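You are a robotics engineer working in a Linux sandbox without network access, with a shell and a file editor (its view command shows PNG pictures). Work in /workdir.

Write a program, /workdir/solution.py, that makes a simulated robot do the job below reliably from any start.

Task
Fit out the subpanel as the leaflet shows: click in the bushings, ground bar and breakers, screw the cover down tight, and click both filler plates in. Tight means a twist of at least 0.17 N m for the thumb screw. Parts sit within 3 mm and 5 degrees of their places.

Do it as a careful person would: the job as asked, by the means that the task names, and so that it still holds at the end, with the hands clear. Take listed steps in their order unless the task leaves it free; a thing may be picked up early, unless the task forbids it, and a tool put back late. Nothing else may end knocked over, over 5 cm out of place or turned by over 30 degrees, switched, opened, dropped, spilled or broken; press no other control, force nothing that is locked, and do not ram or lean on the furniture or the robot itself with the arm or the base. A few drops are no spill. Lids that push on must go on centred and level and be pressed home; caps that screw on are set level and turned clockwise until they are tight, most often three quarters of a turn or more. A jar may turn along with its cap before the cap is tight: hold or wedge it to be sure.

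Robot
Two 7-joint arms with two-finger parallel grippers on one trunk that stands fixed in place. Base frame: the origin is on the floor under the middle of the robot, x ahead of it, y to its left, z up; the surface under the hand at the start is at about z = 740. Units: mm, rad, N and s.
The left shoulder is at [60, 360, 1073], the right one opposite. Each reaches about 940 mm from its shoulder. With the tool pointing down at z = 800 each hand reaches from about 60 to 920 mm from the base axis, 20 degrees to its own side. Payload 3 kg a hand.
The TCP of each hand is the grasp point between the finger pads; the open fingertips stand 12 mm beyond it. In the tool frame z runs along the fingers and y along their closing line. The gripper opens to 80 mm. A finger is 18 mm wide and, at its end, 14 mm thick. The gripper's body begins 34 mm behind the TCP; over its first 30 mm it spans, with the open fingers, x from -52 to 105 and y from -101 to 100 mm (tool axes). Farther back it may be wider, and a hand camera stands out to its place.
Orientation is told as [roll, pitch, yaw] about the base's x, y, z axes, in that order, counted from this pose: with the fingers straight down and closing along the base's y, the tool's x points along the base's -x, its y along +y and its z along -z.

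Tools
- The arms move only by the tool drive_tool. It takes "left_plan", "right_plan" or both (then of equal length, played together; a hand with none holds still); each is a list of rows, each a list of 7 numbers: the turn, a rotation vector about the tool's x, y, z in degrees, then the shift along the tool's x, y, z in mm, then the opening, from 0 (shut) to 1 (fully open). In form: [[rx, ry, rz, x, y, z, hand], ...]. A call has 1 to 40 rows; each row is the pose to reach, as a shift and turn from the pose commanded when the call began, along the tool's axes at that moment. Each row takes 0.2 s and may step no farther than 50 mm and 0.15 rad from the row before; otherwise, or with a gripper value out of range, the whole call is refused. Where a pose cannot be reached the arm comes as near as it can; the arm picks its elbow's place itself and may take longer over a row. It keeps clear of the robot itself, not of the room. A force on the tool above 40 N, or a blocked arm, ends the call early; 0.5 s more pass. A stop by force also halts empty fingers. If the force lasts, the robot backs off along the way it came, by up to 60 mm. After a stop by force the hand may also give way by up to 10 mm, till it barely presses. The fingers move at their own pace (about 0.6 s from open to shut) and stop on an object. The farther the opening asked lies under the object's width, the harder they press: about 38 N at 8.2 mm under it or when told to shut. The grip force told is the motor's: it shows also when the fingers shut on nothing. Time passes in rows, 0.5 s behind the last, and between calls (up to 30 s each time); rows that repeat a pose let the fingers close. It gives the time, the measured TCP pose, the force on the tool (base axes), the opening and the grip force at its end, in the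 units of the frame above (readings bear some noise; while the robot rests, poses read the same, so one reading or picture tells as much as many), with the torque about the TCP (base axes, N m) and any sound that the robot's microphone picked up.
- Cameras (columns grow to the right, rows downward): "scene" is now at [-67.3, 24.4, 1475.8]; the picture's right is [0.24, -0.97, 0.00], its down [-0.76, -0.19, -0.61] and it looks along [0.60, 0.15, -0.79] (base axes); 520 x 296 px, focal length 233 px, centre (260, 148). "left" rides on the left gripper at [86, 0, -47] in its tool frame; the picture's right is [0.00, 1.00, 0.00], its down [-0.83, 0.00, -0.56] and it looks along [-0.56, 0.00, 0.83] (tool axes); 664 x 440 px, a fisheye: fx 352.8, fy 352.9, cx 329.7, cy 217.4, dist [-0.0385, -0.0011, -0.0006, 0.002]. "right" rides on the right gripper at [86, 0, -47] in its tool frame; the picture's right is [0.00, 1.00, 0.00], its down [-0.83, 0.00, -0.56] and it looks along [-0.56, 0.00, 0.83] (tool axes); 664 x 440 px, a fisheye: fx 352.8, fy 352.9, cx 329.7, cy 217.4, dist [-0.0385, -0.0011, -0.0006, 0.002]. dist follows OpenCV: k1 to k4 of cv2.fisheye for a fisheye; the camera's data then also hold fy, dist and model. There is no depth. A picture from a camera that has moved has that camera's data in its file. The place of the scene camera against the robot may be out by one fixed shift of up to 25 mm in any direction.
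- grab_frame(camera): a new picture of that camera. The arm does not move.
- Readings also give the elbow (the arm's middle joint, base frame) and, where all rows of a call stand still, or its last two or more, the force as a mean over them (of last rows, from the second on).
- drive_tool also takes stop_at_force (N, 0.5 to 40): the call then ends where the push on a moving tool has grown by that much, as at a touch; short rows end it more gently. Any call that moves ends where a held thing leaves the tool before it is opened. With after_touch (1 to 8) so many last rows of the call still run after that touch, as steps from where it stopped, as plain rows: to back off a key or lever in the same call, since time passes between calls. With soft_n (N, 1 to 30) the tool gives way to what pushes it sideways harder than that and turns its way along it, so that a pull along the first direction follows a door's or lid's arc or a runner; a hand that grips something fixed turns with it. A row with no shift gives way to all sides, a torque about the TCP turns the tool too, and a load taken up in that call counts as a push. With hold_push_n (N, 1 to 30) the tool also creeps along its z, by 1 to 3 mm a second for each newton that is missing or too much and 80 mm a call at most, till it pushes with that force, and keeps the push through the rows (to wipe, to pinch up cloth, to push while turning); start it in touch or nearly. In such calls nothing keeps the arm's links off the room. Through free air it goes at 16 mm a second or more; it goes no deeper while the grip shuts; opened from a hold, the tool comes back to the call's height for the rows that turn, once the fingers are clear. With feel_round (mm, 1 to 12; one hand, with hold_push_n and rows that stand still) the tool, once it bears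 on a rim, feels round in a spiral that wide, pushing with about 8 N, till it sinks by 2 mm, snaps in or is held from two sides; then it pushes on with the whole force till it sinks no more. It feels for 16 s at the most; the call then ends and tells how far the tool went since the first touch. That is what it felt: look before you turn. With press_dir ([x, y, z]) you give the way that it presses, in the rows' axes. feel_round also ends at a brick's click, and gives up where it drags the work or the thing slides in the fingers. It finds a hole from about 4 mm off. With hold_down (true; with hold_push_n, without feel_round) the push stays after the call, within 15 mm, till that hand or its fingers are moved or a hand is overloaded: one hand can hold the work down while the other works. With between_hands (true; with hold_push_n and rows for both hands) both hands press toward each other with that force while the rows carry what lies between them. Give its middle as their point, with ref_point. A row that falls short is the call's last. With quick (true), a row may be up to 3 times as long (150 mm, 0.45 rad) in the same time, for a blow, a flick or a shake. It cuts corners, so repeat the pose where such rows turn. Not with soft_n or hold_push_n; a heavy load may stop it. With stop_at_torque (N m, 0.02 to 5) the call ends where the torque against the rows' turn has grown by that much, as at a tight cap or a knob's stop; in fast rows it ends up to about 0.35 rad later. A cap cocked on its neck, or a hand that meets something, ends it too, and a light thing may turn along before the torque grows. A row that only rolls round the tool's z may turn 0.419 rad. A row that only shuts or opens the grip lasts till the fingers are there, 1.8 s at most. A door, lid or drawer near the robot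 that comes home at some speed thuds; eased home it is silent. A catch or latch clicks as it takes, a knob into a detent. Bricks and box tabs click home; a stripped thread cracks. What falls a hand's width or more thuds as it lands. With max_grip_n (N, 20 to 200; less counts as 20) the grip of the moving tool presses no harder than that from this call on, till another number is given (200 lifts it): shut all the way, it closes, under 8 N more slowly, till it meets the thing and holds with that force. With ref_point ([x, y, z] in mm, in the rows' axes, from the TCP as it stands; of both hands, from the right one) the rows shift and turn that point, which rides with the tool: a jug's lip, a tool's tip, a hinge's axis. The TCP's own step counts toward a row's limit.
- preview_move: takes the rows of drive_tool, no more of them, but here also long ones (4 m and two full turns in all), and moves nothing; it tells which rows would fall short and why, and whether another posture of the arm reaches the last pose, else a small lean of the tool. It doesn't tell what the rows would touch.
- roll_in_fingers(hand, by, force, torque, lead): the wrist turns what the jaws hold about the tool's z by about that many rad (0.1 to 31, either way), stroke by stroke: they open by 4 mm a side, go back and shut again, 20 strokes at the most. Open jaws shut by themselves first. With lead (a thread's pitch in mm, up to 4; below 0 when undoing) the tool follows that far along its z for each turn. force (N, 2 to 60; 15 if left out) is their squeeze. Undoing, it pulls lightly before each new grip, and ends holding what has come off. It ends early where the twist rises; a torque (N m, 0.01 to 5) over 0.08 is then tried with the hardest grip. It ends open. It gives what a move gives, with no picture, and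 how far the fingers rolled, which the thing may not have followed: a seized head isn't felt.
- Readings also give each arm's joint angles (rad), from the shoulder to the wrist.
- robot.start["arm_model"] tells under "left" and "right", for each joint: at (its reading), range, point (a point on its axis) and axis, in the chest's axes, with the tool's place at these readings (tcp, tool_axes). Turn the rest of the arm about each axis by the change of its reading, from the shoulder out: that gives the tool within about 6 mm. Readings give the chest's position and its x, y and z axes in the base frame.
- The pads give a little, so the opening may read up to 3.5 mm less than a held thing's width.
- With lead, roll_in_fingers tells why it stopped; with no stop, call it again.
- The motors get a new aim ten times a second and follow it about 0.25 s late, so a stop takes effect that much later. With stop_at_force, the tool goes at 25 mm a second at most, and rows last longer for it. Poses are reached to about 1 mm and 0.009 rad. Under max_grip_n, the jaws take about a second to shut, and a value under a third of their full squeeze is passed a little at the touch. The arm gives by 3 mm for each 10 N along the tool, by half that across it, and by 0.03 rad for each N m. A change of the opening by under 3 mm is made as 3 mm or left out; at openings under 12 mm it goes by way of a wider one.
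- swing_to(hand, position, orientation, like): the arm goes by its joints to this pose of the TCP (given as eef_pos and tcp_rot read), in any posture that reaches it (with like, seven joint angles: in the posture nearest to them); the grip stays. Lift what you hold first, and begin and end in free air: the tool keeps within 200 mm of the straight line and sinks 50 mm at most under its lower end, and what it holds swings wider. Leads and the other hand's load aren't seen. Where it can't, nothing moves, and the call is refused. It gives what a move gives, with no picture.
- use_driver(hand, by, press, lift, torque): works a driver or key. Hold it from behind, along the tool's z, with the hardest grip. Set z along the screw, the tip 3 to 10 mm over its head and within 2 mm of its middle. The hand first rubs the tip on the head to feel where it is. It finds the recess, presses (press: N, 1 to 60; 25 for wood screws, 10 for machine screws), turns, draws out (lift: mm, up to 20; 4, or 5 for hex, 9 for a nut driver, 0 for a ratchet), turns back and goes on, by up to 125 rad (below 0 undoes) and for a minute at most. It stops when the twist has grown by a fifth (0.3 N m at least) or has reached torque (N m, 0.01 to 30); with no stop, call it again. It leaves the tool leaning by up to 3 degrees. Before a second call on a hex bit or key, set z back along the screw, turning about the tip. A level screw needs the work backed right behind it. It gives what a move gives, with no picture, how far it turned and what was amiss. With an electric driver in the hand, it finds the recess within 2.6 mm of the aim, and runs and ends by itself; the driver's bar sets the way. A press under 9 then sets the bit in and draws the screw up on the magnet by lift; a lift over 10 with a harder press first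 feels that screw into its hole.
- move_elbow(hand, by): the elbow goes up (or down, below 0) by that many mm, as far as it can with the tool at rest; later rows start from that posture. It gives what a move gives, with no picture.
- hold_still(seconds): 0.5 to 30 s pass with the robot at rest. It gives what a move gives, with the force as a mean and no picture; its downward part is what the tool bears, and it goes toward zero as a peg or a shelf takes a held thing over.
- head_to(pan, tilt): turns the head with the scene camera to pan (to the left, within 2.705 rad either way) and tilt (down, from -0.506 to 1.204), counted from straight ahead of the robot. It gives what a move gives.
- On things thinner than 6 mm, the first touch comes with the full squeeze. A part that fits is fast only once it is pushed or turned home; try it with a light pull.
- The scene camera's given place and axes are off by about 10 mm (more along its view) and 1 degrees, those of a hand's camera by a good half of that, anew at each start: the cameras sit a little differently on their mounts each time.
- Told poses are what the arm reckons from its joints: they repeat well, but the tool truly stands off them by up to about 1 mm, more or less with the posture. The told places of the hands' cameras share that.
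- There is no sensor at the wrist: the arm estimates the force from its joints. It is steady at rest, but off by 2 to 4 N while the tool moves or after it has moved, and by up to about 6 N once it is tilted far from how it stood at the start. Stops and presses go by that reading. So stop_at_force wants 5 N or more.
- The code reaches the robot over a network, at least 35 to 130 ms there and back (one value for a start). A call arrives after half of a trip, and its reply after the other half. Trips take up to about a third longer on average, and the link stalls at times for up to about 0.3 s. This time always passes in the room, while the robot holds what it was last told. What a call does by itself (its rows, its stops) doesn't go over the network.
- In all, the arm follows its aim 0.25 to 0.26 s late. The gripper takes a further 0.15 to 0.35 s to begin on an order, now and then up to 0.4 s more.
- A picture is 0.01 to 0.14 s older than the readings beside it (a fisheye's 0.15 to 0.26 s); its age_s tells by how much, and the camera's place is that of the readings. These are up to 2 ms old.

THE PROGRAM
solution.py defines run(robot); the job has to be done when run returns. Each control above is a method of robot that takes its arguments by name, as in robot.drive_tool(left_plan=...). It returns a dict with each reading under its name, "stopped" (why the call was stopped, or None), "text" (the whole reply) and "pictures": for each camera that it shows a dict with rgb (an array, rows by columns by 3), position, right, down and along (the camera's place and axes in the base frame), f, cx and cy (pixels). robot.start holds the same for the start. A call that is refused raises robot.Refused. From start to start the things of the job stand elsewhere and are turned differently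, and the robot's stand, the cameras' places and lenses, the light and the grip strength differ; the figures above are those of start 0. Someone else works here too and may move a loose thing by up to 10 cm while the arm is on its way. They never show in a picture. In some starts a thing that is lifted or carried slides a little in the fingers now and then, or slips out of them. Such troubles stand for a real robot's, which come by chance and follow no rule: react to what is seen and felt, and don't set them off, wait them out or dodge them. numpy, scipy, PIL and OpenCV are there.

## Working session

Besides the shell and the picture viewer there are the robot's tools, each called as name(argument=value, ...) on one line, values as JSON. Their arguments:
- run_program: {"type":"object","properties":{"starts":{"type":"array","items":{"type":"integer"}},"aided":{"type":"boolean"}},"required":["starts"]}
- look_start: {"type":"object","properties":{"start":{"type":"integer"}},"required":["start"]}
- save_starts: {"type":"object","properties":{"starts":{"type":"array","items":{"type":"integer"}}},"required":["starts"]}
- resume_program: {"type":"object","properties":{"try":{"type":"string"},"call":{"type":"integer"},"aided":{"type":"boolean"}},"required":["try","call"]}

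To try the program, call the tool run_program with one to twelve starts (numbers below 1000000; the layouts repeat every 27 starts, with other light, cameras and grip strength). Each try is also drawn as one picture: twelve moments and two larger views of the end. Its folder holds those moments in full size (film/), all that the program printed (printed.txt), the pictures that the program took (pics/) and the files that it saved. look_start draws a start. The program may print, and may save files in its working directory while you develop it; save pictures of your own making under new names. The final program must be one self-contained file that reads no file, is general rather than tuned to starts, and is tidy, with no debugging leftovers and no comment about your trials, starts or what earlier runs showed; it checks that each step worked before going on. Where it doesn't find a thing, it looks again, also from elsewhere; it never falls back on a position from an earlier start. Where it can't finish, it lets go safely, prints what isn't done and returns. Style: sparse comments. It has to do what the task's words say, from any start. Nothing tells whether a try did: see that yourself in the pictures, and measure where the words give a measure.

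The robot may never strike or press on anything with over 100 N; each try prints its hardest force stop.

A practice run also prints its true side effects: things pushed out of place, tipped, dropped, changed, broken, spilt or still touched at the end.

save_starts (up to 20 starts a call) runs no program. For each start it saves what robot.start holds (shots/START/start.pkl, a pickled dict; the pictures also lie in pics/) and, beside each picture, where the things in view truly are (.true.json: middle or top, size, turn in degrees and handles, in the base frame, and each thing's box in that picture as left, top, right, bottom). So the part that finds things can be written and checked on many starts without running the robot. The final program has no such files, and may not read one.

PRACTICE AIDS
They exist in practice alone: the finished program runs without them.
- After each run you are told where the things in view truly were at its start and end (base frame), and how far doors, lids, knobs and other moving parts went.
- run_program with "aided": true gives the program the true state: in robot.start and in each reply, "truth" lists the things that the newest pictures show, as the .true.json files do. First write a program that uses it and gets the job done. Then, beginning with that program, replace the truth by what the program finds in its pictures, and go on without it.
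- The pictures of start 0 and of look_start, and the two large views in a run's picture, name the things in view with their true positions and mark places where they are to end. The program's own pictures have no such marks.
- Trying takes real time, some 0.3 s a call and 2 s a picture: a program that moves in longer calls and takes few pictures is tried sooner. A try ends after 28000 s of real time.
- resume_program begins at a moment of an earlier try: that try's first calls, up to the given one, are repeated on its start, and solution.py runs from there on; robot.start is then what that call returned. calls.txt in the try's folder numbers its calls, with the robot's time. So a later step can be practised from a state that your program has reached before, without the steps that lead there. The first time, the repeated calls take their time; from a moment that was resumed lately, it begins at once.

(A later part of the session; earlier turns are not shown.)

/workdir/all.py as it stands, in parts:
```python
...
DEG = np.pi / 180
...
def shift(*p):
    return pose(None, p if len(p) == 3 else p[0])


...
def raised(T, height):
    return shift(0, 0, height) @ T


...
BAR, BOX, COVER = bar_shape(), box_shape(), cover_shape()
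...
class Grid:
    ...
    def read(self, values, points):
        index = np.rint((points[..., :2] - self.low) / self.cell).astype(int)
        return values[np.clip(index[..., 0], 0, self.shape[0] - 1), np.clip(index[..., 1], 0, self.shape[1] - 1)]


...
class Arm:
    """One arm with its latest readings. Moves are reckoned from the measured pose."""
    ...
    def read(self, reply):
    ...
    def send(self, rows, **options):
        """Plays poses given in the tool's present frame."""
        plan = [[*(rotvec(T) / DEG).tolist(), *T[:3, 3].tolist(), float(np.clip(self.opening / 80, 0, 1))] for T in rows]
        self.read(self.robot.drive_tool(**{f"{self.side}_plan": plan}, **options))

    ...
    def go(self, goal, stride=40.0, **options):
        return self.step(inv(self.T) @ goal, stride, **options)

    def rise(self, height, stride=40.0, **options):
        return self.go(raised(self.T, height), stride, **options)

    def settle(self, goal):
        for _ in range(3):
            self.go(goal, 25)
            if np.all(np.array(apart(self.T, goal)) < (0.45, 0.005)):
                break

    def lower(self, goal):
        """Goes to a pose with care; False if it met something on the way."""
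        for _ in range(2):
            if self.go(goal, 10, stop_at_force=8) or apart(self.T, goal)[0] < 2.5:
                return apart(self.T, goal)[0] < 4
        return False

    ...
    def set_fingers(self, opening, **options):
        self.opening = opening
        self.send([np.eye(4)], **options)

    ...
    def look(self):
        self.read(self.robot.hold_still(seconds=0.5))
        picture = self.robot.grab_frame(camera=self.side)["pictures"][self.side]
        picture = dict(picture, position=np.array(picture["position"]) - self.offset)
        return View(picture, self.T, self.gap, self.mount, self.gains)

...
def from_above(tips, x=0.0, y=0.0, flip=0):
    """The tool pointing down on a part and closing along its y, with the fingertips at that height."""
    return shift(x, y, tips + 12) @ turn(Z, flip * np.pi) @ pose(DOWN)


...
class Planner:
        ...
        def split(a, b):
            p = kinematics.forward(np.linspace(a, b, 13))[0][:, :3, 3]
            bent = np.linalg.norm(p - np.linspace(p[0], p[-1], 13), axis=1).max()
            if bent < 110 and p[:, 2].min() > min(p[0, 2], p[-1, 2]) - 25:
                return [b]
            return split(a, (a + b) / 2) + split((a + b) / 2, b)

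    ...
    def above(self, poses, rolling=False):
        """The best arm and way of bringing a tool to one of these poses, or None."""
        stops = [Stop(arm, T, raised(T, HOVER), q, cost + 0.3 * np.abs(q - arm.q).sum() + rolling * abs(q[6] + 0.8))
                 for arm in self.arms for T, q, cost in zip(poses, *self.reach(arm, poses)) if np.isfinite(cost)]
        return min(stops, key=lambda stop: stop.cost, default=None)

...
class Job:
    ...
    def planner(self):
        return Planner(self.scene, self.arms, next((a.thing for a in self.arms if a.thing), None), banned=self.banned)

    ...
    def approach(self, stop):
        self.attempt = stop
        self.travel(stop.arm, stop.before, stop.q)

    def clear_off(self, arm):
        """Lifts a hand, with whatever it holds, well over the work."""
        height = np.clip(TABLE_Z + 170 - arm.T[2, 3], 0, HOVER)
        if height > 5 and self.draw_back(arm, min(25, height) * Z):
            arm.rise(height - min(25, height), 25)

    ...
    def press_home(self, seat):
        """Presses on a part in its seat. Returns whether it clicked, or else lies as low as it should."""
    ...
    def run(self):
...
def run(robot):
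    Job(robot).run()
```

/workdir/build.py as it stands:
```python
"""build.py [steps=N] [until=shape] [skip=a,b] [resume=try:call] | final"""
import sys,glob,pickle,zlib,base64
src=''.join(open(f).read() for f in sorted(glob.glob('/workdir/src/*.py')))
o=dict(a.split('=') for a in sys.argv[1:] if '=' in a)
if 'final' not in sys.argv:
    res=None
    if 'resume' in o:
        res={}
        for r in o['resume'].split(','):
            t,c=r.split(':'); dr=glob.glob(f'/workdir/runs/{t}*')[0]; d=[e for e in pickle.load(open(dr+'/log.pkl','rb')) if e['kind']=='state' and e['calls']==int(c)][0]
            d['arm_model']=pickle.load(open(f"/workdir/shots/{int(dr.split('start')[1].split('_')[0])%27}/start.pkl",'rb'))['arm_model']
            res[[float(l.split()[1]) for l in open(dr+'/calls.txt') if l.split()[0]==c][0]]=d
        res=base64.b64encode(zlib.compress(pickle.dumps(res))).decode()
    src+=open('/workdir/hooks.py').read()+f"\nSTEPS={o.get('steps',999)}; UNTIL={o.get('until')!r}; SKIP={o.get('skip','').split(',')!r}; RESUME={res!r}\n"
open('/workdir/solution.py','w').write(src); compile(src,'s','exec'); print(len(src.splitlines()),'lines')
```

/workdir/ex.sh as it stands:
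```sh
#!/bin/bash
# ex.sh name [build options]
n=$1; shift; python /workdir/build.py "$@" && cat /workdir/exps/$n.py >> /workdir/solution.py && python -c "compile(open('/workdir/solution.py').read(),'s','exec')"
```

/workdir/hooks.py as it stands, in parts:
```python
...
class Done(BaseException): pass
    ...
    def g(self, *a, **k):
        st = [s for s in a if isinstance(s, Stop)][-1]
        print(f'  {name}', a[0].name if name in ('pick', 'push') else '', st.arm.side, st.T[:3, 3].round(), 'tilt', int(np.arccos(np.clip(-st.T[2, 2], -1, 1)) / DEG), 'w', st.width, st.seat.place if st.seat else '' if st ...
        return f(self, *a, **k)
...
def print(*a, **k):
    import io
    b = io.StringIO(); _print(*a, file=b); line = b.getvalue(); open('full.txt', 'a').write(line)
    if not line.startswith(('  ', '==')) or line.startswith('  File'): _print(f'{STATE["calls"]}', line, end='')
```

```bash
cd /workdir && cat > exps/pop.py <<'E'

def heard(): return ' '.join(l.split('heard:')[1] for l in STATE['text'].splitlines() if 'heard:' in l)
def main(job):
    job.groups = job.groups[:4] + [g for g in job.groups if g[0].shape is COVER]
    try: job.run()
    except Done: pass
    seat = job.groups[3][0]; box = job.scene.box.T; R = box[:3, :3]
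    stop = job.planner().above(np.array([seat.thing.T @ from_above(41.7, 0, flip=f) for f in (0, 1)])); arm = stop.arm
    def truth(tag):
        arm.look(); t = sorted((u for u in STATE['truth'] if 'breaker' in u['name'] and u['centre'][2] > 785), key=lambda u: -u['centre'][1])
        print('  TRUTH', tag, ' | '.join(f"{np.round(np.array(u['centre']) - (590, box[1, 3].round(-1), 799), 2).tolist()} {u['yaw']} {u['tilt']}" for u in t[-3:]))
    def grip():
        for a in job.arms: job.clear_off(a)
        job.approach(stop); arm.opening = 51; arm.go(raised(stop.T, 50), 25); arm.settle(raised(stop.T, 20)); arm.lower(stop.T); arm.set_fingers(0)
        arm.read(job.robot.hold_still(seconds=0.5)); return arm.force.copy(), arm.T.copy()
    def walk(tag, move, count, until=None):
        out = []
        for k in range(count):
            arm.send([move(), move(), move()]); h = heard()
            out.append(f'{((arm.T - T0)[:3, 3] @ R).round(1).tolist()}F{((arm.force - F0) @ R).round().astype(int).tolist()}{h.upper()}'.replace(' ', ''))
            if until and until in h or arm.stopped: break
        print('  WALK', tag, len(out), ' '.join(out[::3] + out[-2:] if len(out) > 5 else out), [o for o in out if 'SNAP' in o or 'POP' in o]); return len(out)
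    def along(d): return lambda: shift(arm.T[:3, :3].T @ R @ np.array(d, float))
    def release(): arm.set_fingers(51); print('  RELEASE', heard()); arm.rise(40, 6); print('  UP', heard())
    def press():
        arm.clicked = False; r = job.press_home(seat); print('  PRESSED', r, [a.clicked for a in job.arms])
    truth('start')
    F0, T0 = grip(); n = walk('pull', along((0, 0, 0.6)), 30, 'pop'); walk('on', along((0, 0, 0.6)), 3); walk('back', along((0, 0, -0.6)), 25, 'snap'); arm.go(T0); release(); truth('pulled')
    for name, d in (('+X', (0.4, 0, 0)), ('-X', (-0.4, 0, 0)), ('+Y', (0, 0.4, 0))):
        F0, T0 = grip(); n = walk(name, along(d), 18, 'pop'); walk('back', along(-np.array(d)), n); release(); truth(name + ' and back')
        F0, T0 = grip(); n = walk(name, along(d), 18, 'pop'); release(); truth(name + ' left'); press(); truth('pressed')
        F0, T0 = grip(); n = walk('test', along((0, 0, 0.6)), 6, 'pop'); walk('back', along((0, 0, -0.6)), n + 12, 'snap'); arm.go(T0); release(); truth('tested')
E
./ex.sh pop until=cover "skip=bushing,ground bar"
```

```text
2579 lines
```

run_program(starts=[8,3], aided=true)

```text
start 8: the program ran to its end; ended at 1035 s after 728 calls; force stops 0; side effects: none; picture: runs/033_start8/film.png
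truly, at the start (base frame, mm): panel cover middle [636.0, 511.0, 759.0], turned -66.0 degrees; cable bushing middle [707.0, -357.0, 751.0], turned -168.0 degrees; cable bushing middle [775.0, 79.0, 751.0], turned -42.0 degrees; cable bushing middle [627.0, -420.0, 751.0], turned -122.0 degrees; cable bushing middle [904.0, -162.0, 751.0], turned 54.0 degrees; ground bar middle [749.0, 203.0, 745.0], turned -91.0 degrees; fifty amp breaker middle [659.0, -254.0, 759.0], turned 108.0 degrees; thirty amp breaker middle [337.0, -61.0, 759.0], turned -141.0 degrees; twenty amp breaker middle [561.0, -260.0, 773.0], turned -91.0 degrees; ground fault breaker middle [543.0, -151.0, 749.0], turned 142.0 degrees; fifteen amp breaker middle [426.0, -353.0, 749.0], turned -85.0 degrees; twenty amp breaker middle [537.0, -362.0, 749.0], turned 62.0 degrees; ground fault breaker middle [652.0, -134.0, 773.0], turned 81.0 degrees; fifteen amp breaker middle [403.0, -179.0, 749.0], turned 82.0 degrees; thumb screw middle [792.0, -84.0, 755.0], turned -151.0 degrees; thumb screw middle [788.0, -152.0, 755.0], turned -86.0 degrees
truly, at the end (base frame, mm): panel cover middle [636.0, 511.0, 759.0], turned -66.0 degrees; cable bushing middle [707.0, -357.0, 751.0], turned -168.0 degrees; cable bushing middle [775.0, 79.0, 751.0], turned -42.0 degrees; cable bushing middle [627.0, -420.0, 751.0], turned -122.0 degrees; cable bushing middle [904.0, -162.0, 751.0], turned 54.0 degrees; ground bar middle [749.0, 203.0, 745.0], turned -91.0 degrees; fifty amp breaker middle [590.0, 175.0, 799.0], turned -90.0 degrees; thirty amp breaker middle [590.0, 137.0, 799.0], turned -90.0 degrees; twenty amp breaker middle [590.0, 109.0, 799.0], turned -90.0 degrees; ground fault breaker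 middle [543.0, -151.0, 749.0], turned 142.0 degrees; fifteen amp breaker middle [426.0, -353.0, 749.0], turned -85.0 degrees; twenty amp breaker middle [537.0, -362.0, 749.0], turned 62.0 degrees; ground fault breaker middle [590.0, 89.0, 799.0], turned -90.0 degrees; fifteen amp breaker middle [403.0, -179.0, 749.0], turned 82.0 degrees; thumb screw middle [773.0, -299.0, 755.0], turned 3.0 degrees; filler plate middle [588.0, -191.0, 751.0], turned 178.0 degrees
125 the right arm finds no clear way
728 END call 728 t 1035.1 wall 758 MB 504

start 3: the program ran to its end; ended at 1116 s after 735 calls; force stops 0; side effects: none; picture: runs/033_start3/film.png
truly, at the start (base frame, mm): panel cover middle [545.0, 476.0, 759.0], turned -144.0 degrees; cable bushing middle [734.0, -155.0, 751.0], turned -95.0 degrees; cable bushing middle [751.0, -459.0, 751.0], turned 20.0 degrees; cable bushing middle [790.0, -190.0, 751.0], turned 29.0 degrees; cable bushing middle [520.0, -454.0, 751.0], turned -140.0 degrees; ground bar middle [745.0, 141.0, 745.0], turned 161.0 degrees; fifty amp breaker middle [645.0, -437.0, 759.0], turned 99.0 degrees; thirty amp breaker middle [613.0, -150.0, 759.0], turned 112.0 degrees; twenty amp breaker middle [323.0, -123.0, 749.0], turned 53.0 degrees; ground fault breaker middle [758.0, 47.0, 749.0], turned 107.0 degrees; fifteen amp breaker middle [511.0, -229.0, 749.0], turned 176.0 degrees; twenty amp breaker middle [656.0, -334.0, 749.0], turned -15.0 degrees; ground fault breaker middle [426.0, -391.0, 749.0], turned -153.0 degrees; fifteen amp breaker middle [791.0, -368.0, 749.0], turned 174.0 degrees; thumb screw middle [787.0, -100.0, 755.0], turned 125.0 degrees; thumb screw middle [874.0, -368.0, 755.0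], turned -85.0 degrees
truly, at the end (base frame, mm): panel cover middle [545.0, 476.0, 759.0], turned -144.0 degrees; cable bushing middle [734.0, -155.0, 751.0], turned -95.0 degrees; cable bushing middle [790.0, -190.0, 751.0], turned 29.0 degrees; cable bushing middle [520.0, -454.0, 751.0], turned -140.0 degrees; ground bar middle [745.0, 141.0, 745.0], turned 161.0 degrees; fifty amp breaker middle [590.0, 175.0, 799.0], turned -90.0 degrees; thirty amp breaker middle [590.0, 138.0, 799.0], turned -90.0 degrees; twenty amp breaker middle [323.0, -123.0, 749.0], turned 53.0 degrees; ground fault breaker middle [371.0, 10.0, 749.0], turned 138.0 degrees; fifteen amp breaker middle [511.0, -229.0, 749.0], turned 176.0 degrees; twenty amp breaker middle [590.0, 109.0, 799.0], turned -90.0 degrees; ground fault breaker middle [590.0, 89.0, 799.0], turned -90.0 degrees; fifteen amp breaker middle [791.0, -368.0, 749.0], turned 174.0 degrees; thumb screw middle [787.0, -100.0, 755.0], turned 125.0 degrees; thumb screw middle [874.0, -368.0, 755.0], turned -85.0 degrees; thumb screw middle [880.0, -223.0, 755.0], turned -154.0 degrees
735 END call 735 t 1115.7 wall 787 MB 504
```

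```bash
cd /workdir && for s in 8 3; do echo; grep -E 'TRUTH|WALK|PRESSED|RELEASE .+|UP .+' runs/033_start$s/full.txt | grep -v -E '(RELEASE|UP) *$' | sed 's/\.0,/,/g; s/\.0]/]/g; s/, /,/g' | cut -c1-330; done
```

```text
  TRUTH start [0,57,0] -90.0 0 | [0,29,0] -90.0 0 | [0,9,0] -90.0 0
  WALK pull 10 [0,0,0]F[0,0,0] [0,0,0]F[0,0,-6] [0,0,0]F[-1,0,-12] [-0.1,0.5,6.2]F[0,2,-1]POP [0,0,0]F[-1,0,-15] [-0.1,0.5,6.2]F[0,2,-1]POP ['[-0.1,0.5,6.2]F[0,2,-1]POP']
  WALK on 3 [0.2,0.3,5.7]F[0,2,-1] [0.2,0.3,6.4]F[0,2,-1] [0.2,0.2,6.7]F[0,2,-1] []
  WALK back 25 [0.2,0.2,6.7]F[0,2,-1] [0.4,0.2,5.1]F[0,2,-1] [0.6,0.3,3.1]F[-1,2,-1] [0.5,0.2,1.4]F[0,2,-1] [0.3,0.1,1.3]F[-1,2,3] [-0.2,0.5,1.2]F[0,2,6] [-0.1,1,1.1]F[0,0,10] [-0.2,1,1]F[1,-1,13] [-0.2,1,0.9]F[2,-2,15] [-0.2,1,0.9]F[1,-2,15] [-0.2,1,0.9]F[2,-2,15] []
  TRUTH pulled [0,57,0] -90.0 0 | [0,29,0] -90.0 0 | [0,10,0] -90.0 0
  WALK +X 12 [0.1,-0,0]F[-2,1,-1] [0.1,-0,0]F[-5,2,-1] [0.1,-0,0]F[-7,3,-2] [0.1,-0,0]F[-9,3,-2] [0.1,-0,0]F[-9,3,-2] [1.4,0.1,-0.1]F[-8,3,-2]POP ['[1.4,0.1,-0.1]F[-8,3,-2]POP']
  WALK back 12 [1.4,0.1,-0.1]F[-8,3,-2] [1.1,0.2,-0.1]F[-4,2,-1] [1,0.2,-0.2]F[-4,3,-1] [0.9,0.4,-0.1]F[-1,0,0] [0.9,0.4,-0.1]F[-1,0,0] [0.9,0.4,-0.1]F[-1,1,0] []
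  RELEASE  snap
  TRUTH +X and back [0,57,0] -90.0 0 | [0,29,0] -90.0 0 | [0,9,0] -90.0 0
  WALK +X 18 [-0,-0.1,0]F[-1,5,-3] [-0,-0.1,0]F[-4,0,-1] [0.1,-0.1,0]F[-11,5,-3] [0.2,-0.1,0.1]F[-15,6,-4] [0.5,-0.1,0.4]F[-13,0,-4] [0.7,-0.2,0.9]F[-18,6,-4] [0.9,-0.2,1.1]F[-18,6,-4] [1,-0.2,1.2]F[-16,4,-4] []
  TRUTH +X left [0,57,0] -90.0 0 | [0,29,0] -90.0 0 | [0,9,0] -90.0 0
  PRESSED True [False,False]
  TRUTH pressed [0,57,0] -90.0 0 | [0,29,0] -90.0 0 | [0,9,0] -90.0 0
  WALK test 6 [0,0,0]F[-2,5,-3] [0,0,0]F[-3,4,-8] [0,0,0]F[-2,3,-9] [0,0,0]F[-2,2,-10] []
  WALK back 18 [0,0,0]F[-2,2,-10] [0,0,0]F[0,0,-3] [0,0,0]F[0,0,1] [0,0,0]F[-1,2,2] [0,0.1,-0.1]F[1,-2,6] [0,0.1,-0.1]F[3,-5,12] [0.1,-0,-0.1]F[2,0,11] [0.1,-0,-0.1]F[2,0,8] []
  TRUTH tested [0,57,0] -90.0 0 | [0,29,0] -90.0 0 | [0,9,0] -90.0 0
  WALK -X 18 [0,0,0]F[0,0,0] [0,0,-0.1]F[1,3,-2] [-0.1,0,0]F[5,1,-2] [-0.2,0,0]F[9,0,-2] [-0.3,0.1,0]F[15,-8,3] [-0.4,0.1,0]F[17,-9,3] [-0.5,0.1,0]F[17,-10,1] [-0.5,0.1,0]F[17,-10,1] []
  WALK back 18 [-0.6,0,0.1]F[17,-8,0] [-0.6,0,0.1]F[14,-7,-1] [-0.7,0,0.1]F[12,-6,2] [-0.8,0,0.1]F[6,-3,-1] [-0.8,0,0.1]F[3,-3,1] [-0.8,-0.1,0]F[-1,3,-4] [-0.7,-0.1,0]F[0,1,-1] [-0.7,-0.1,0]F[-2,-1,-2] []
  TRUTH -X and back [0,57,0] -90.0 0 | [0,29,0] -90.0 0 | [0,9,0] -90.0 0
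  WALK -X 18 [0,0,0.1]F[-2,7,-3] [0,0,0.1]F[3,3,2] [-0.1,0,0]F[6,-1,1] [-0.2,0,0]F[10,-2,1] [-0.3,0,0]F[12,1,4] [-0.4,0,0]F[14,0,5] [-0.5,0,0]F[14,0,5] [-0.5,0,0]F[16,-1,5] []
  TRUTH -X left [0,57,0] -90.0 0 | [0,29,0] -90.0 0 | [0,9,0] -90.0 0
  PRESSED True [False,False]
  TRUTH pressed [0,57,0] -90.0 0 | [0,29,0] -90.0 0 | [0,9,0] -90.0 0
  WALK test 6 [0,0,0]F[1,-4,2] [0,0,0.1]F[0,0,-5] [0,0,0.1]F[0,-1,-7] [0,0,0.1]F[2,-3,-5] []
  WALK back 18 [0,0,0.1]F[1,-2,-6] [0,0,0.1]F[1,-2,-1] [0,0,0.1]F[2,-2,3] [0,0,0.1]F[3,-4,6] [0,0,0.1]F[5,-6,10] [0,0.1,0]F[6,-8,13] [-0.1,0.1,-0.1]F[6,-9,14] [-0.1,0.1,-0.1]F[7,-11,19] []
  TRUTH tested [0,57,0] -90.0 0 | [0,29,0] -90.0 0 | [0,9,0] -90.0 0
  WALK +Y 18 [0,0,0]F[0,0,0] [0,0.1,0]F[0,-1,-2] [0,0.1,0]F[2,-11,0] [0,0.2,0.1]F[2,-13,1] [0,0.1,0.1]F[4,-15,2] [0,0.2,0.1]F[5,-18,3] [-0.1,0.2,0.1]F[6,-19,6] [-0.1,0.2,0.1]F[6,-19,6] []
  WALK back 18 [-0.1,0.2,0.1]F[6,-21,3] [-0.1,0.2,0.1]F[5,-19,4] [-0.1,0.1,0.1]F[3,-14,5] [-0.1,0.1,0.1]F[1,-7,-2] [0,0.1,0]F[1,-5,0] [0,0.1,0]F[0,-4,-1] [0,0,0]F[1,-4,1] [0,0.1,0]F[1,-3,1] []
  TRUTH +Y and back [0,57,0] -90.0 0 | [0,29,0] -90.0 0 | [0,9,0] -90.0 0
  WALK +Y 18 [-0,-0.1,0]F[-1,3,0] [0,0,0]F[2,-6,2] [0,0,0.1]F[3,-10,6] [0,0,0.1]F[4,-9,6] [-0.1,0.1,0.1]F[5,-13,8] [-0.1,0.1,0.1]F[4,-15,5] [-0.1,0.1,0.1]F[5,-18,5] [-0.1,0.1,0.1]F[5,-18,5] []
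  TRUTH +Y left [0,57,0] -90.0 0 | [0,29,0] -90.0 0 | [0,9,0] -90.0 0
  PRESSED True [False,False]
  TRUTH pressed [0,57,0] -90.0 0 | [0,29,0] -90.0 0 | [0,9,0] -90.0 0
  WALK test 6 [0,0,0]F[3,-5,6] [0,0,0]F[0,1,-5] [0,0,0]F[1,-4,-4] [0,0,0.1]F[2,-5,-4] []
  WALK back 18 [0,0,0.1]F[1,-1,-6] [0,0.1,0.1]F[2,-5,1] [0,0,0]F[3,-3,2] [0,0.1,0]F[5,-8,8] [0,0,0]F[4,-8,11] [0.1,0.1,-0.1]F[7,-12,17] [0.1,0.1,-0.1]F[8,-11,20] [0.1,0.1,-0.1]F[6,-7,14] []
  TRUTH tested [0,57,0] -90.0 0 | [0,29,0] -90.0 0 | [0,9,0] -90.0 0

  TRUTH start [0,58,0] -90.0 0 | [0,29,0] -90.0 0 | [0,10,0] -90.0 0
  WALK pull 30 [0,0,0]F[0,0,0] [-0.2,0.1,1.9]F[0,0,-3] [0,0.3,3.9]F[1,-1,-2] [0.1,0.2,5.2]F[1,0,-2] [0,0.3,7]F[0,0,-1] [0.2,0.3,9.1]F[0,0,-2] [0.2,0.3,10.8]F[-2,-1,-3] [0,0.6,12.7]F[0,0,-3] [0.1,0.5,14.7]F[0,0,-3] [-0,-0.6,16.4]F[1,0,-2] [-0.2,-0.5,17]F[1,0,-3] [-0,-0.4,17.7]F[0,0,-2] []
  WALK on 3 [-0.1,-0.4,18.4]F[-1,0,-2] [-0.1,-0.4,18.4]F[-1,0,-2] [-0.1,-0.4,18.8]F[-1,0,-2] []
  WALK back 25 [-0.1,-0.4,18.7]F[-1,0,-2] [0.1,-0.3,17.4]F[-1,0,-2] [0.1,-0.2,14.5]F[0,1,-3] [0.2,-0.3,13.5]F[0,2,-2] [0.3,-0.2,11.9]F[0,2,-2] [-0.3,0,10]F[0,1,-3] [-0.2,-0.1,8.1]F[0,1,-1] [-0.1,-0.3,6.3]F[-1,1,-1] [-0.1,0,4.5]F[-1,0,-1] [-0.1,0,4.8]F[-1,0,-2] [-0.1,0,4.5]F[-1,0,-1] []
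  TRUTH pulled [0,58,0] -90.0 0 | [0,29,0] -90.0 0 | [0,9,1] -90.0 0
  WALK +X 18 [0.3,-0.1,0]F[-1,0,0] [0.9,-0.3,0]F[-1,0,0] [1.1,-0.3,-0.1]F[-4,1,-1] [1.4,-0.4,-0.1]F[-6,0,-2] [1.6,-0.4,-0.1]F[-8,1,-2] [2,-0.6,0.1]F[-10,2,-2] [2,-0.6,0.1]F[-10,2,-3] [2.2,-0.7,0.1]F[-11,3,-3] []
  WALK back 18 [2.1,-0.7,0.1]F[-10,2,-3] [1.9,-0.7,0.1]F[-7,1,-3] [1.8,-0.7,0.1]F[-5,1,-2] [1.6,-0.6,0.1]F[-4,1,-2] [0.9,-0.3,0.1]F[-1,1,-1] [0.6,-0.4,0.1]F[0,1,-1] [0.6,-0.5,0]F[0,1,-1] [0.2,-0,0]F[0,-1,-1] []
  TRUTH +X and back [0,58,0] -90.0 0 | [0,29,0] -90.0 0 | [0,10,1] -90.0 0
  WALK +X 18 [0.2,0.4,0]F[0,-1,0] [0.7,0.2,-0.3]F[-1,0,0] [1,0.2,-0.3]F[-2,0,0] [1.3,-0,-0.1]F[-5,1,-1] [1.5,-0,-0.1]F[-8,1,-1] [1.8,-0.1,0]F[-10,1,-3] [1.9,-0.1,-0.1]F[-12,2,-3] [1.9,-0.1,-0.1]F[-12,2,-3] []
  TRUTH +X left [0,58,0] -90.0 0 | [0,29,0] -90.0 0 | [0,9,1] -90.0 0
  PRESSED True [True,True]
  TRUTH pressed [0,58,0] -90.0 0 | [0,29,0] -90.0 0 | [0,9,0] -90.0 0
  WALK test 5 [0,0,0]F[0,0,0] [0,0,0]F[0,1,-2] [0,0,0]F[-1,1,-4] [0,0,0]F[-1,1,-4] [-0,-0.3,1.3]F[0,-1,-2]POP ['[-0,-0.3,1.3]F[0,-1,-2]POP']
  WALK back 17 [-0.1,-0.3,1.2]F[0,-2,-1] [-0.2,-0.1,1.1]F[0,-3,4] [-0.4,-0.4,1.1]F[0,-2,5] [-0.5,0.1,1.1]F[0,-3,9] [-0.5,0.3,1]F[1,-3,13] [-0.4,0.3,0.9]F[1,-5,16] [-0.4,0.3,0.9]F[1,-5,16] [-0.4,0.3,0.9]F[1,-5,16] []
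  TRUTH tested [0,58,0] -90.0 0 | [0,29,0] -90.0 0 | [0,9,1] -89.0 0
  WALK -X 9 [-0.4,0.4,0]F[3,-1,2] [-0.6,0.2,-0.2]F[5,-1,2] [-0.8,0.3,-0.2]F[6,1,2] [-0.8,0.3,-0.2]F[6,1,2] [-1.3,0.5,0]F[5,-1,3]POP ['[-1.3,0.5,0]F[5,-1,3]POP']
  WALK back 9 [-1.3,0.5,0]F[5,-1,3] [-1.1,0.4,0]F[4,1,2] [-0.8,0.3,0]F[2,0,1] [-0.1,0.1,0.1]F[1,0,1] [0,0.1,0.1]F[2,0,1] ['[-1,0.4,0]F[4,0,2]SNAP']
  TRUTH -X and back [0,58,0] -90.0 0 | [0,29,0] -90.0 0 | [0,9,1] -89.0 0
  WALK -X 10 [-0.1,0.2,0]F[2,-1,1] [-0.6,0.1,0]F[5,-2,1] [-0.7,0.1,0]F[7,-3,2] [-1.6,0.2,0]F[7,-2,3]POP [-0.7,0.1,0]F[7,-3,2] [-1.6,0.2,0]F[7,-2,3]POP ['[-1.6,0.2,0]F[7,-2,3]POP']
  RELEASE  snap
  TRUTH -X left [0,58,0] -90.0 0 | [0,29,0] -90.0 0 | [0,9,1] -90.0 0
  PRESSED True [True,True]
  TRUTH pressed [0,58,0] -90.0 0 | [0,29,0] -90.0 0 | [0,10,0] -90.0 0
  WALK test 6 [0,0,0]F[0,0,0] [0.2,-0.2,0.3]F[-1,0,-4] [-0.6,-0.1,1.2]F[0,-2,-2] [-0.4,-0.3,1.5]F[0,0,-4] []
  WALK back 18 [-0.5,-0.1,1.2]F[0,-2,-3] [-0.4,-0.2,1.2]F[0,-1,0] [-0.7,-0.2,1.1]F[1,-2,4] [-0.8,-0.1,1.1]F[2,-3,8] [-0.9,0.1,1]F[3,-4,11] [-0.9,0.3,1]F[4,-5,13] [-0.9,0.4,0.9]F[4,-6,15] [-0.9,0.4,0.9]F[4,-6,15] []
  TRUTH tested [0,58,0] -90.0 0 | [0,29,0] -90.0 0 | [0,9,1] -90.0 0
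  WALK +Y 17 [0,0,0]F[0,0,0] [0.2,0.3,0]F[0,-1,0] [0.1,0.6,0]F[-1,-4,1] [-0.1,0.9,0]F[0,-5,2] [-0.3,1.2,0]F[1,-9,1] [-0.4,1.4,0]F[2,-11,2] [-0.4,1.4,0]F[2,-11,2] [-0.8,1.7,0.2]F[3,-14,3]POP ['[-0.8,1.7,0.2]F[3,-14,3]POP']
  WALK back 17 [-0.7,1.7,0.1]F[2,-12,3] [-0.6,1.6,0.1]F[1,-9,2] [-0.6,1.4,0.1]F[1,-6,1] [-0.5,1.2,0.1]F[1,-5,0] [0.2,0.6,-0.1]F[0,-2,1] [0.7,0.4,-0.1]F[-1,0,0] [0.7,0.4,-0.1]F[-1,0,0] [0.5,0.3,-0.1]F[0,1,0] []
  TRUTH +Y and back [0,58,0] -90.0 0 | [0,29,0] -90.0 0 | [0,9,1] -90.0 0
  WALK +Y 18 [-0.4,0.5,0.1]F[0,-2,2] [-0.4,0.8,0.1]F[1,-2,2] [-0.4,1,-0.3]F[2,-5,2] [-0.3,1.1,-0.4]F[2,-7,2] [-0.5,1.2,-0.3]F[3,-9,4] [-0.6,1.4,-0.3]F[4,-11,4] [-0.6,1.5,-0.3]F[3,-14,4] [-0.6,1.5,-0.3]F[3,-13,4] []
  TRUTH +Y left [0,58,0] -90.0 0 | [0,29,0] -90.0 0 | [0,10,1] -90.0 0
  PRESSED True [True,True]
  TRUTH pressed [0,58,0] -90.0 0 | [0,29,0] -90.0 0 | [0,9,0] -90.0 0
  WALK test 6 [0,0,0]F[-1,1,-2] [0.1,-0,0]F[-2,3,-5] [0.1,-0,0]F[-2,3,-6] [0.1,-0,0]F[-3,3,-7] []
  WALK back 18 [0.1,-0,0]F[-2,3,-5] [0.1,-0,0]F[-1,2,-3] [0,0,0]F[0,1,0] [0,0,0]F[1,-1,4] [0,0,0]F[2,-2,8] [0,0,0]F[3,-3,12] [0,0,-0.1]F[3,-3,12] [0,0,-0.1]F[4,-4,13] []
  TRUTH tested [0,58,0] -90.0 0 | [0,29,0] -90.0 0 | [0,9,0] -90.0 0
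```

```bash
cd /workdir && grep -E 'TRUTH|WALK|PRESSED|heard|press |touch' runs/033_start3/full.txt | tail -62 | sed -E 's/(TRUTH [^[]*|WALK [^[]*).*/\1/; s/drive_tool heard://; s/\[0\. 0\. 0\.\]//' | tr -s ' ' | tr '\n' ';' | cut -c1-3000; echo; grep -h 'heard' runs/033_start3/calls.txt | head -3
```

```text
 [137] snap ; [137|33] press True [-95.7 -0.3 79.9]; [186] snap ; [186|37] press True [-57.6 -0.3 79.6]; [237] snap ; [237|40] press True [-26.8 -0.3 80. ]; [298] snap ; [298|43] press True [-7.6 0.7 81.4]; TRUTH start ; [312] pop ; WALK pull 30 ; WALK on 3 ; WALK back 25 ; TRUTH pulled ; WALK +X 18 ; WALK back 18 ; TRUTH +X and back ; WALK +X 18 ; TRUTH +X left ; [464|47] touch 1.8 [-9.9 8.9 95.3]; [465] snap ; [465|47] press True [-10.1 10.4 93.8]; PRESSED True [True, True]; TRUTH pressed ; [483] pop ; WALK test 5 ; WALK back 17 ; TRUTH tested ; [525] pop ; WALK -X 9 ; [527] snap ; WALK back 9 ; TRUTH -X and back ; [559] pop ; WALK -X 10 ; [560] snap ; TRUTH -X left ; [568|51] touch 1.9 [-10.1 9.1 95.4]; [569] snap ; [569|51] press True [-9.6 10.1 94.1]; PRESSED True [True, True]; TRUTH pressed ; [581] pop ; WALK test 6 ; WALK back 18 ; TRUTH tested ; [637] pop ; WALK +Y 17 ; WALK back 17 ; TRUTH +Y and back ; WALK +Y 18 ; TRUTH +Y left ; [694|55] touch 1.7 [-10.2 9.3 95.2]; [695] snap ; [695|55] press True [-9.4 9.8 94.1]; PRESSED True [True, True]; TRUTH pressed ; WALK test 6 ; WALK back 18 ; TRUTH tested ;
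```

```bash
cd /workdir && cat > exps/pop2.py <<'E'

SOUNDS = []
_read = Arm.read
def read(self, reply):
    for l in reply.get('text', '').splitlines():
        if 'heard:' in l: SOUNDS.extend(w.strip() for w in l.split('heard:')[1].split(','))
    _read(self, reply)
Arm.read = read
def main(job):
    job.groups = job.groups[:4] + [g for g in job.groups if g[0].shape is COVER]
    try: job.run()
    except Done: pass
    seats_ = [g[0] for g in job.groups[:4]]; R = job.scene.box.T[:3, :3]; rnd = np.random.default_rng(1)
    def take():
        s = ''.join(w[0] for w in SOUNDS); SOUNDS.clear(); STATE['bal'] = STATE.get('bal', 0) + s.count('p') - s.count('s'); return s or '-'
    SOUNDS.clear()
    def grip(seat):
        stop = job.planner().above(np.array([seat.thing.T @ from_above(41.7, 0, flip=f) for f in (0, 1)])); arm = stop.arm
        for a in job.arms: job.clear_off(a)
        job.approach(stop); arm.opening = 51; arm.go(raised(stop.T, 50), 25); arm.settle(raised(stop.T, 20)); arm.lower(stop.T); arm.set_fingers(0)
        return arm
    def release(arm): arm.set_fingers(51); arm.rise(40, 6)
    note = Job.note; H = []
    def noting(self, tag, thing, T, value, E):
        if tag == 'touch': H.append(round(float(value), 1))
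        note(self, tag, thing, T, value, E)
    Job.note = noting
    def press(seat): job.press_home(seat); return f'{H[-1]}{take()}'
    tests = 0
    for k in range(12):
        arm = grip(seats_[3]); g = take(); T0 = arm.T.copy()
        arm.go(raised(T0, 9), 1); up = take(); arm.settle(raised(T0, 2.5)); a = np.pi + rnd.uniform(-1.3, 1.3); d = R @ (np.cos(a), np.sin(a), 0)
        arm.go(shift(d * rnd.uniform(4, 8)) @ arm.T, 0.5); side = take()
        if k % 2: job.press(arm, (30,))
        pr = take(); release(arm); rel = take(); y = press(seats_[3])
        print('  EXP', k, 'grip', g, 'up', up, 'side', round(a / DEG), side, 'press', pr, 'release', rel, 'yellow', y, 'balance', STATE['bal'])
        if STATE['bal'] > 0:
            print('  EXP    pressing', [press(s) for s in seats_[2::-1]], 'balance', STATE['bal'])
        if STATE['bal'] > 0:
            for s in seats_[::-1]:
                arm = grip(s); g = take(); T0 = arm.T.copy(); arm.go(raised(T0, 12), 1); up = take(); z = arm.T[2, 3] - T0[2, 3]
                arm.settle(raised(T0, 3)); arm.clicked = False; job.press(arm); pr = take(); release(arm)
                print('  EXP    test', s.place, 'grip', g, 'pull', up, round(z, 1), 'press', pr, 'release', take(), 'LOOSE' if 'p' not in g + up and z > 3 else '')
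            STATE['bal'] = 0; tests += 1
            if tests > 2: break
E
./ex.sh pop2 until=cover "skip=bushing,ground bar"
```

```text
2579 lines
```

run_program(starts=[3,103])

```text
start 3: the program ran to its end; ended at 1553 s after 889 calls; force stops 1, the hardest at 45 N; side effects: none; picture: runs/034_start3/film.png
truly, at the start (base frame, mm): panel cover middle [545.0, 476.0, 759.0], turned -144.0 degrees; cable bushing middle [734.0, -155.0, 751.0], turned -95.0 degrees; cable bushing middle [751.0, -459.0, 751.0], turned 20.0 degrees; cable bushing middle [790.0, -190.0, 751.0], turned 29.0 degrees; cable bushing middle [520.0, -454.0, 751.0], turned -140.0 degrees; ground bar middle [745.0, 141.0, 745.0], turned 161.0 degrees; fifty amp breaker middle [645.0, -437.0, 759.0], turned 99.0 degrees; thirty amp breaker middle [613.0, -150.0, 759.0], turned 112.0 degrees; twenty amp breaker middle [323.0, -123.0, 749.0], turned 53.0 degrees; ground fault breaker middle [758.0, 47.0, 749.0], turned 107.0 degrees; fifteen amp breaker middle [511.0, -229.0, 749.0], turned 176.0 degrees; twenty amp breaker middle [656.0, -334.0, 749.0], turned -15.0 degrees; ground fault breaker middle [426.0, -391.0, 749.0], turned -153.0 degrees; fifteen amp breaker middle [791.0, -368.0, 749.0], turned 174.0 degrees; thumb screw middle [787.0, -100.0, 755.0], turned 125.0 degrees; thumb screw middle [874.0, -368.0, 755.0], turned -85.0 degrees
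truly, at the end (base frame, mm): panel cover middle [545.0, 476.0, 759.0], turned -144.0 degrees; cable bushing middle [734.0, -155.0, 751.0], turned -95.0 degrees; cable bushing middle [790.0, -190.0, 751.0], turned 29.0 degrees; cable bushing middle [520.0, -454.0, 751.0], turned -140.0 degrees; ground bar middle [745.0, 141.0, 745.0], turned 161.0 degrees; fifty amp breaker middle [590.0, 175.0, 799.0], turned -90.0 degrees; thirty amp breaker middle [590.0, 138.0, 799.0], turned -90.0 degrees; twenty amp breaker middle [323.0, -123.0, 749.0], turned 53.0 degrees; ground fault breaker middle [372.0, 9.0, 749.0], turned 137.0 degrees; fifteen amp breaker middle [511.0, -229.0, 749.0], turned 176.0 degrees; twenty amp breaker middle [590.0, 109.0, 799.0], turned -90.0 degrees; ground fault breaker middle [590.0, 90.0, 799.0], turned -90.0 degrees; fifteen amp breaker middle [791.0, -368.0, 749.0], turned 174.0 degrees; thumb screw middle [787.0, -100.0, 755.0], turned 125.0 degrees; thumb screw middle [874.0, -368.0, 755.0], turned -85.0 degrees; thumb screw middle [880.0, -223.0, 755.0], turned -154.0 degrees
889 END call 889 t 1553.4 wall 921 MB 504

start 103: the program ran to its end; ended at 1596 s after 956 calls; force stops 1, the hardest at 45 N; side effects: none; picture: runs/034_start103/film.png
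truly, at the start (base frame, mm): panel cover middle [611.0, 397.0, 759.0], turned -171.0 degrees; cable bushing middle [791.0, -120.0, 751.0], turned -19.0 degrees; cable bushing middle [739.0, -82.0, 751.0], turned -5.0 degrees; cable bushing middle [876.0, -405.0, 751.0], turned 22.0 degrees; cable bushing middle [529.0, -380.0, 751.0], turned 78.0 degrees; ground bar middle [753.0, 9.0, 745.0], turned 75.0 degrees; fifty amp breaker middle [727.0, -330.0, 759.0], turned -168.0 degrees; thirty amp breaker middle [393.0, -14.0, 759.0], turned 95.0 degrees; twenty amp breaker middle [644.0, -180.0, 749.0], turned 101.0 degrees; ground fault breaker middle [631.0, -282.0, 749.0], turned -78.0 degrees; fifteen amp breaker middle [443.0, -365.0, 749.0], turned -32.0 degrees; twenty amp breaker middle [359.0, -223.0, 749.0], turned 126.0 degrees; ground fault breaker middle [686.0, -441.0, 749.0], turned 126.0 degrees; fifteen amp breaker middle [891.0, -250.0, 749.0], turned 9.0 degrees; thumb screw middle [780.0, -405.0, 755.0], turned -67.0 degrees; thumb screw middle [490.0, -210.0, 755.0], turned -9.0 degrees
truly, at the end (base frame, mm): panel cover middle [611.0, 397.0, 759.0], turned -171.0 degrees; cable bushing middle [791.0, -120.0, 751.0], turned -19.0 degrees; cable bushing middle [739.0, -82.0, 751.0], turned -5.0 degrees; cable bushing middle [876.0, -405.0, 751.0], turned 22.0 degrees; cable bushing middle [529.0, -380.0, 751.0], turned 78.0 degrees; ground bar middle [753.0, 9.0, 745.0], turned 75.0 degrees; fifty amp breaker middle [590.0, 175.0, 799.0], turned -90.0 degrees; thirty amp breaker middle [590.0, 137.0, 799.0], turned -90.0 degrees; twenty amp breaker middle [371.0, 39.0, 749.0], turned -133.0 degrees; ground fault breaker middle [590.0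, 90.0, 799.0], turned -90.0 degrees; fifteen amp breaker middle [443.0, -365.0, 749.0], turned -32.0 degrees; twenty amp breaker middle [590.0, 108.0, 799.0], turned -90.0 degrees; ground fault breaker middle [686.0, -441.0, 749.0], turned 126.0 degrees; fifteen amp breaker middle [891.0, -250.0, 749.0], turned 9.0 degrees; thumb screw middle [490.0, -210.0, 755.0], turned -9.0 degrees; thumb screw middle [550.0, -127.0, 755.0], turned 37.0 degrees
956 END call 956 t 1596.3 wall 961 MB 506
```

```bash
cd /workdir && for s in 3 103; do echo; grep -E 'EXP|Error' runs/034_start$s/full.txt | cut -c1-200; done
```

```text
  EXP 0 grip - up p side 182 pp press - release ss yellow 1.9s balance 0
  EXP 1 grip - up p side 127 p press - release - yellow 1.7s balance 1
  EXP    pressing ['0.5s', '0.7-', '0.9-'] balance 0
  EXP 2 grip p up - side 152 p press - release - yellow 1.9s balance 1
  EXP    pressing ['0.7s', '0.8-', '0.7-'] balance 0
  EXP 3 grip - up p side 229 p press s release - yellow 0.7- balance 1
  EXP    pressing ['0.8s', '0.7-', '0.7-'] balance 0
  EXP 4 grip - up p side 187 p press - release - yellow 1.8s balance 1
  EXP    pressing ['0.5s', '0.7-', '1.0-'] balance 0
  EXP 5 grip - up p side 218 p press s release - yellow 0.7- balance 1
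  EXP    pressing ['0.6s', '0.7-', '0.8-'] balance 0
  EXP 6 grip - up p side 155 p press - release - yellow 1.6s balance 1
  EXP    pressing ['0.7s', '0.8-', '0.6-'] balance 0
  EXP 7 grip - up p side 151 p press - release - yellow 1.9s balance 1
  EXP    pressing ['0.6s', '0.6-', '0.9-'] balance 0
  EXP 8 grip p up - side 125 p press - release - yellow 1.7s balance 1
  EXP    pressing ['0.9s', '0.7-', '1.0-'] balance 0
  EXP 9 grip - up p side 136 p press - release - yellow 1.9s balance 1
  EXP    pressing ['0.7s', '0.5-', '0.9-'] balance 0
  EXP 10 grip p up - side 217 p press - release - yellow 1.8s balance 1
  EXP    pressing ['0.7s', '0.7-', '0.8-'] balance 0
  EXP 11 grip - up p side 178 p press - release - yellow 1.8s balance 1
  EXP    pressing ['0.6s', '0.6-', '0.8-'] balance 0

  EXP 0 grip - up p side 182 pp press - release ss yellow 1.8s balance 0
  EXP 1 grip - up p side 127 p press s release - yellow 0.9- balance 1
  EXP    pressing ['0.7s', '1.0-', '0.6-'] balance 0
  EXP 2 grip - up p side 152 p press - release - yellow 1.8s balance 1
  EXP    pressing ['0.8s', '0.8-', '0.7-'] balance 0
  EXP 3 grip - up p side 229 p press s release - yellow 0.9- balance 1
  EXP    pressing ['0.7s', '0.7-', '0.7-'] balance 0
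  EXP 4 grip p up - side 187 p press - release - yellow 2.1s balance 1
  EXP    pressing ['0.8s', '0.9-', '0.6-'] balance 0
  EXP 5 grip - up p side 218 p press s release - yellow 0.6- balance 1
  EXP    pressing ['0.9s', '0.7-', '0.7-'] balance 0
  EXP 6 grip - up p side 155 p press - release - yellow 2.1s balance 1
  EXP    pressing ['0.7s', '0.7-', '0.8-'] balance 0
  EXP 7 grip - up p side 151 p press s release - yellow 0.9- balance 1
  EXP    pressing ['0.6s', '0.8-', '0.7-'] balance 0
  EXP 8 grip - up p side 125 p press - release - yellow 1.9s balance 1
  EXP    pressing ['0.7s', '0.8-', '0.8-'] balance 0
  EXP 9 grip - up p side 136 p press s release - yellow 0.7- balance 1
  EXP    pressing ['0.7s', '0.9-', '0.9-'] balance 0
  EXP 10 grip - up p side 217 p press - release - yellow 2.0s balance 1
  EXP    pressing ['1.0s', '0.9-', '0.8-'] balance 0
  EXP 11 grip - up p side 178 p press ps release - yellow 0.9- balance 2
  EXP    pressing ['0.9sp', '0.7s', '0.9-'] balance 1
  EXP    test slot 6 grip - pull p 10.5 press s release - 
  EXP    test slot 5 grip - pull - 11.0 press s release - LOOSE
  EXP    test slot 3 grip - pull p 12.0 press s release - 
  EXP    test slot 1 grip - pull p 9.7 press s release - 
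```

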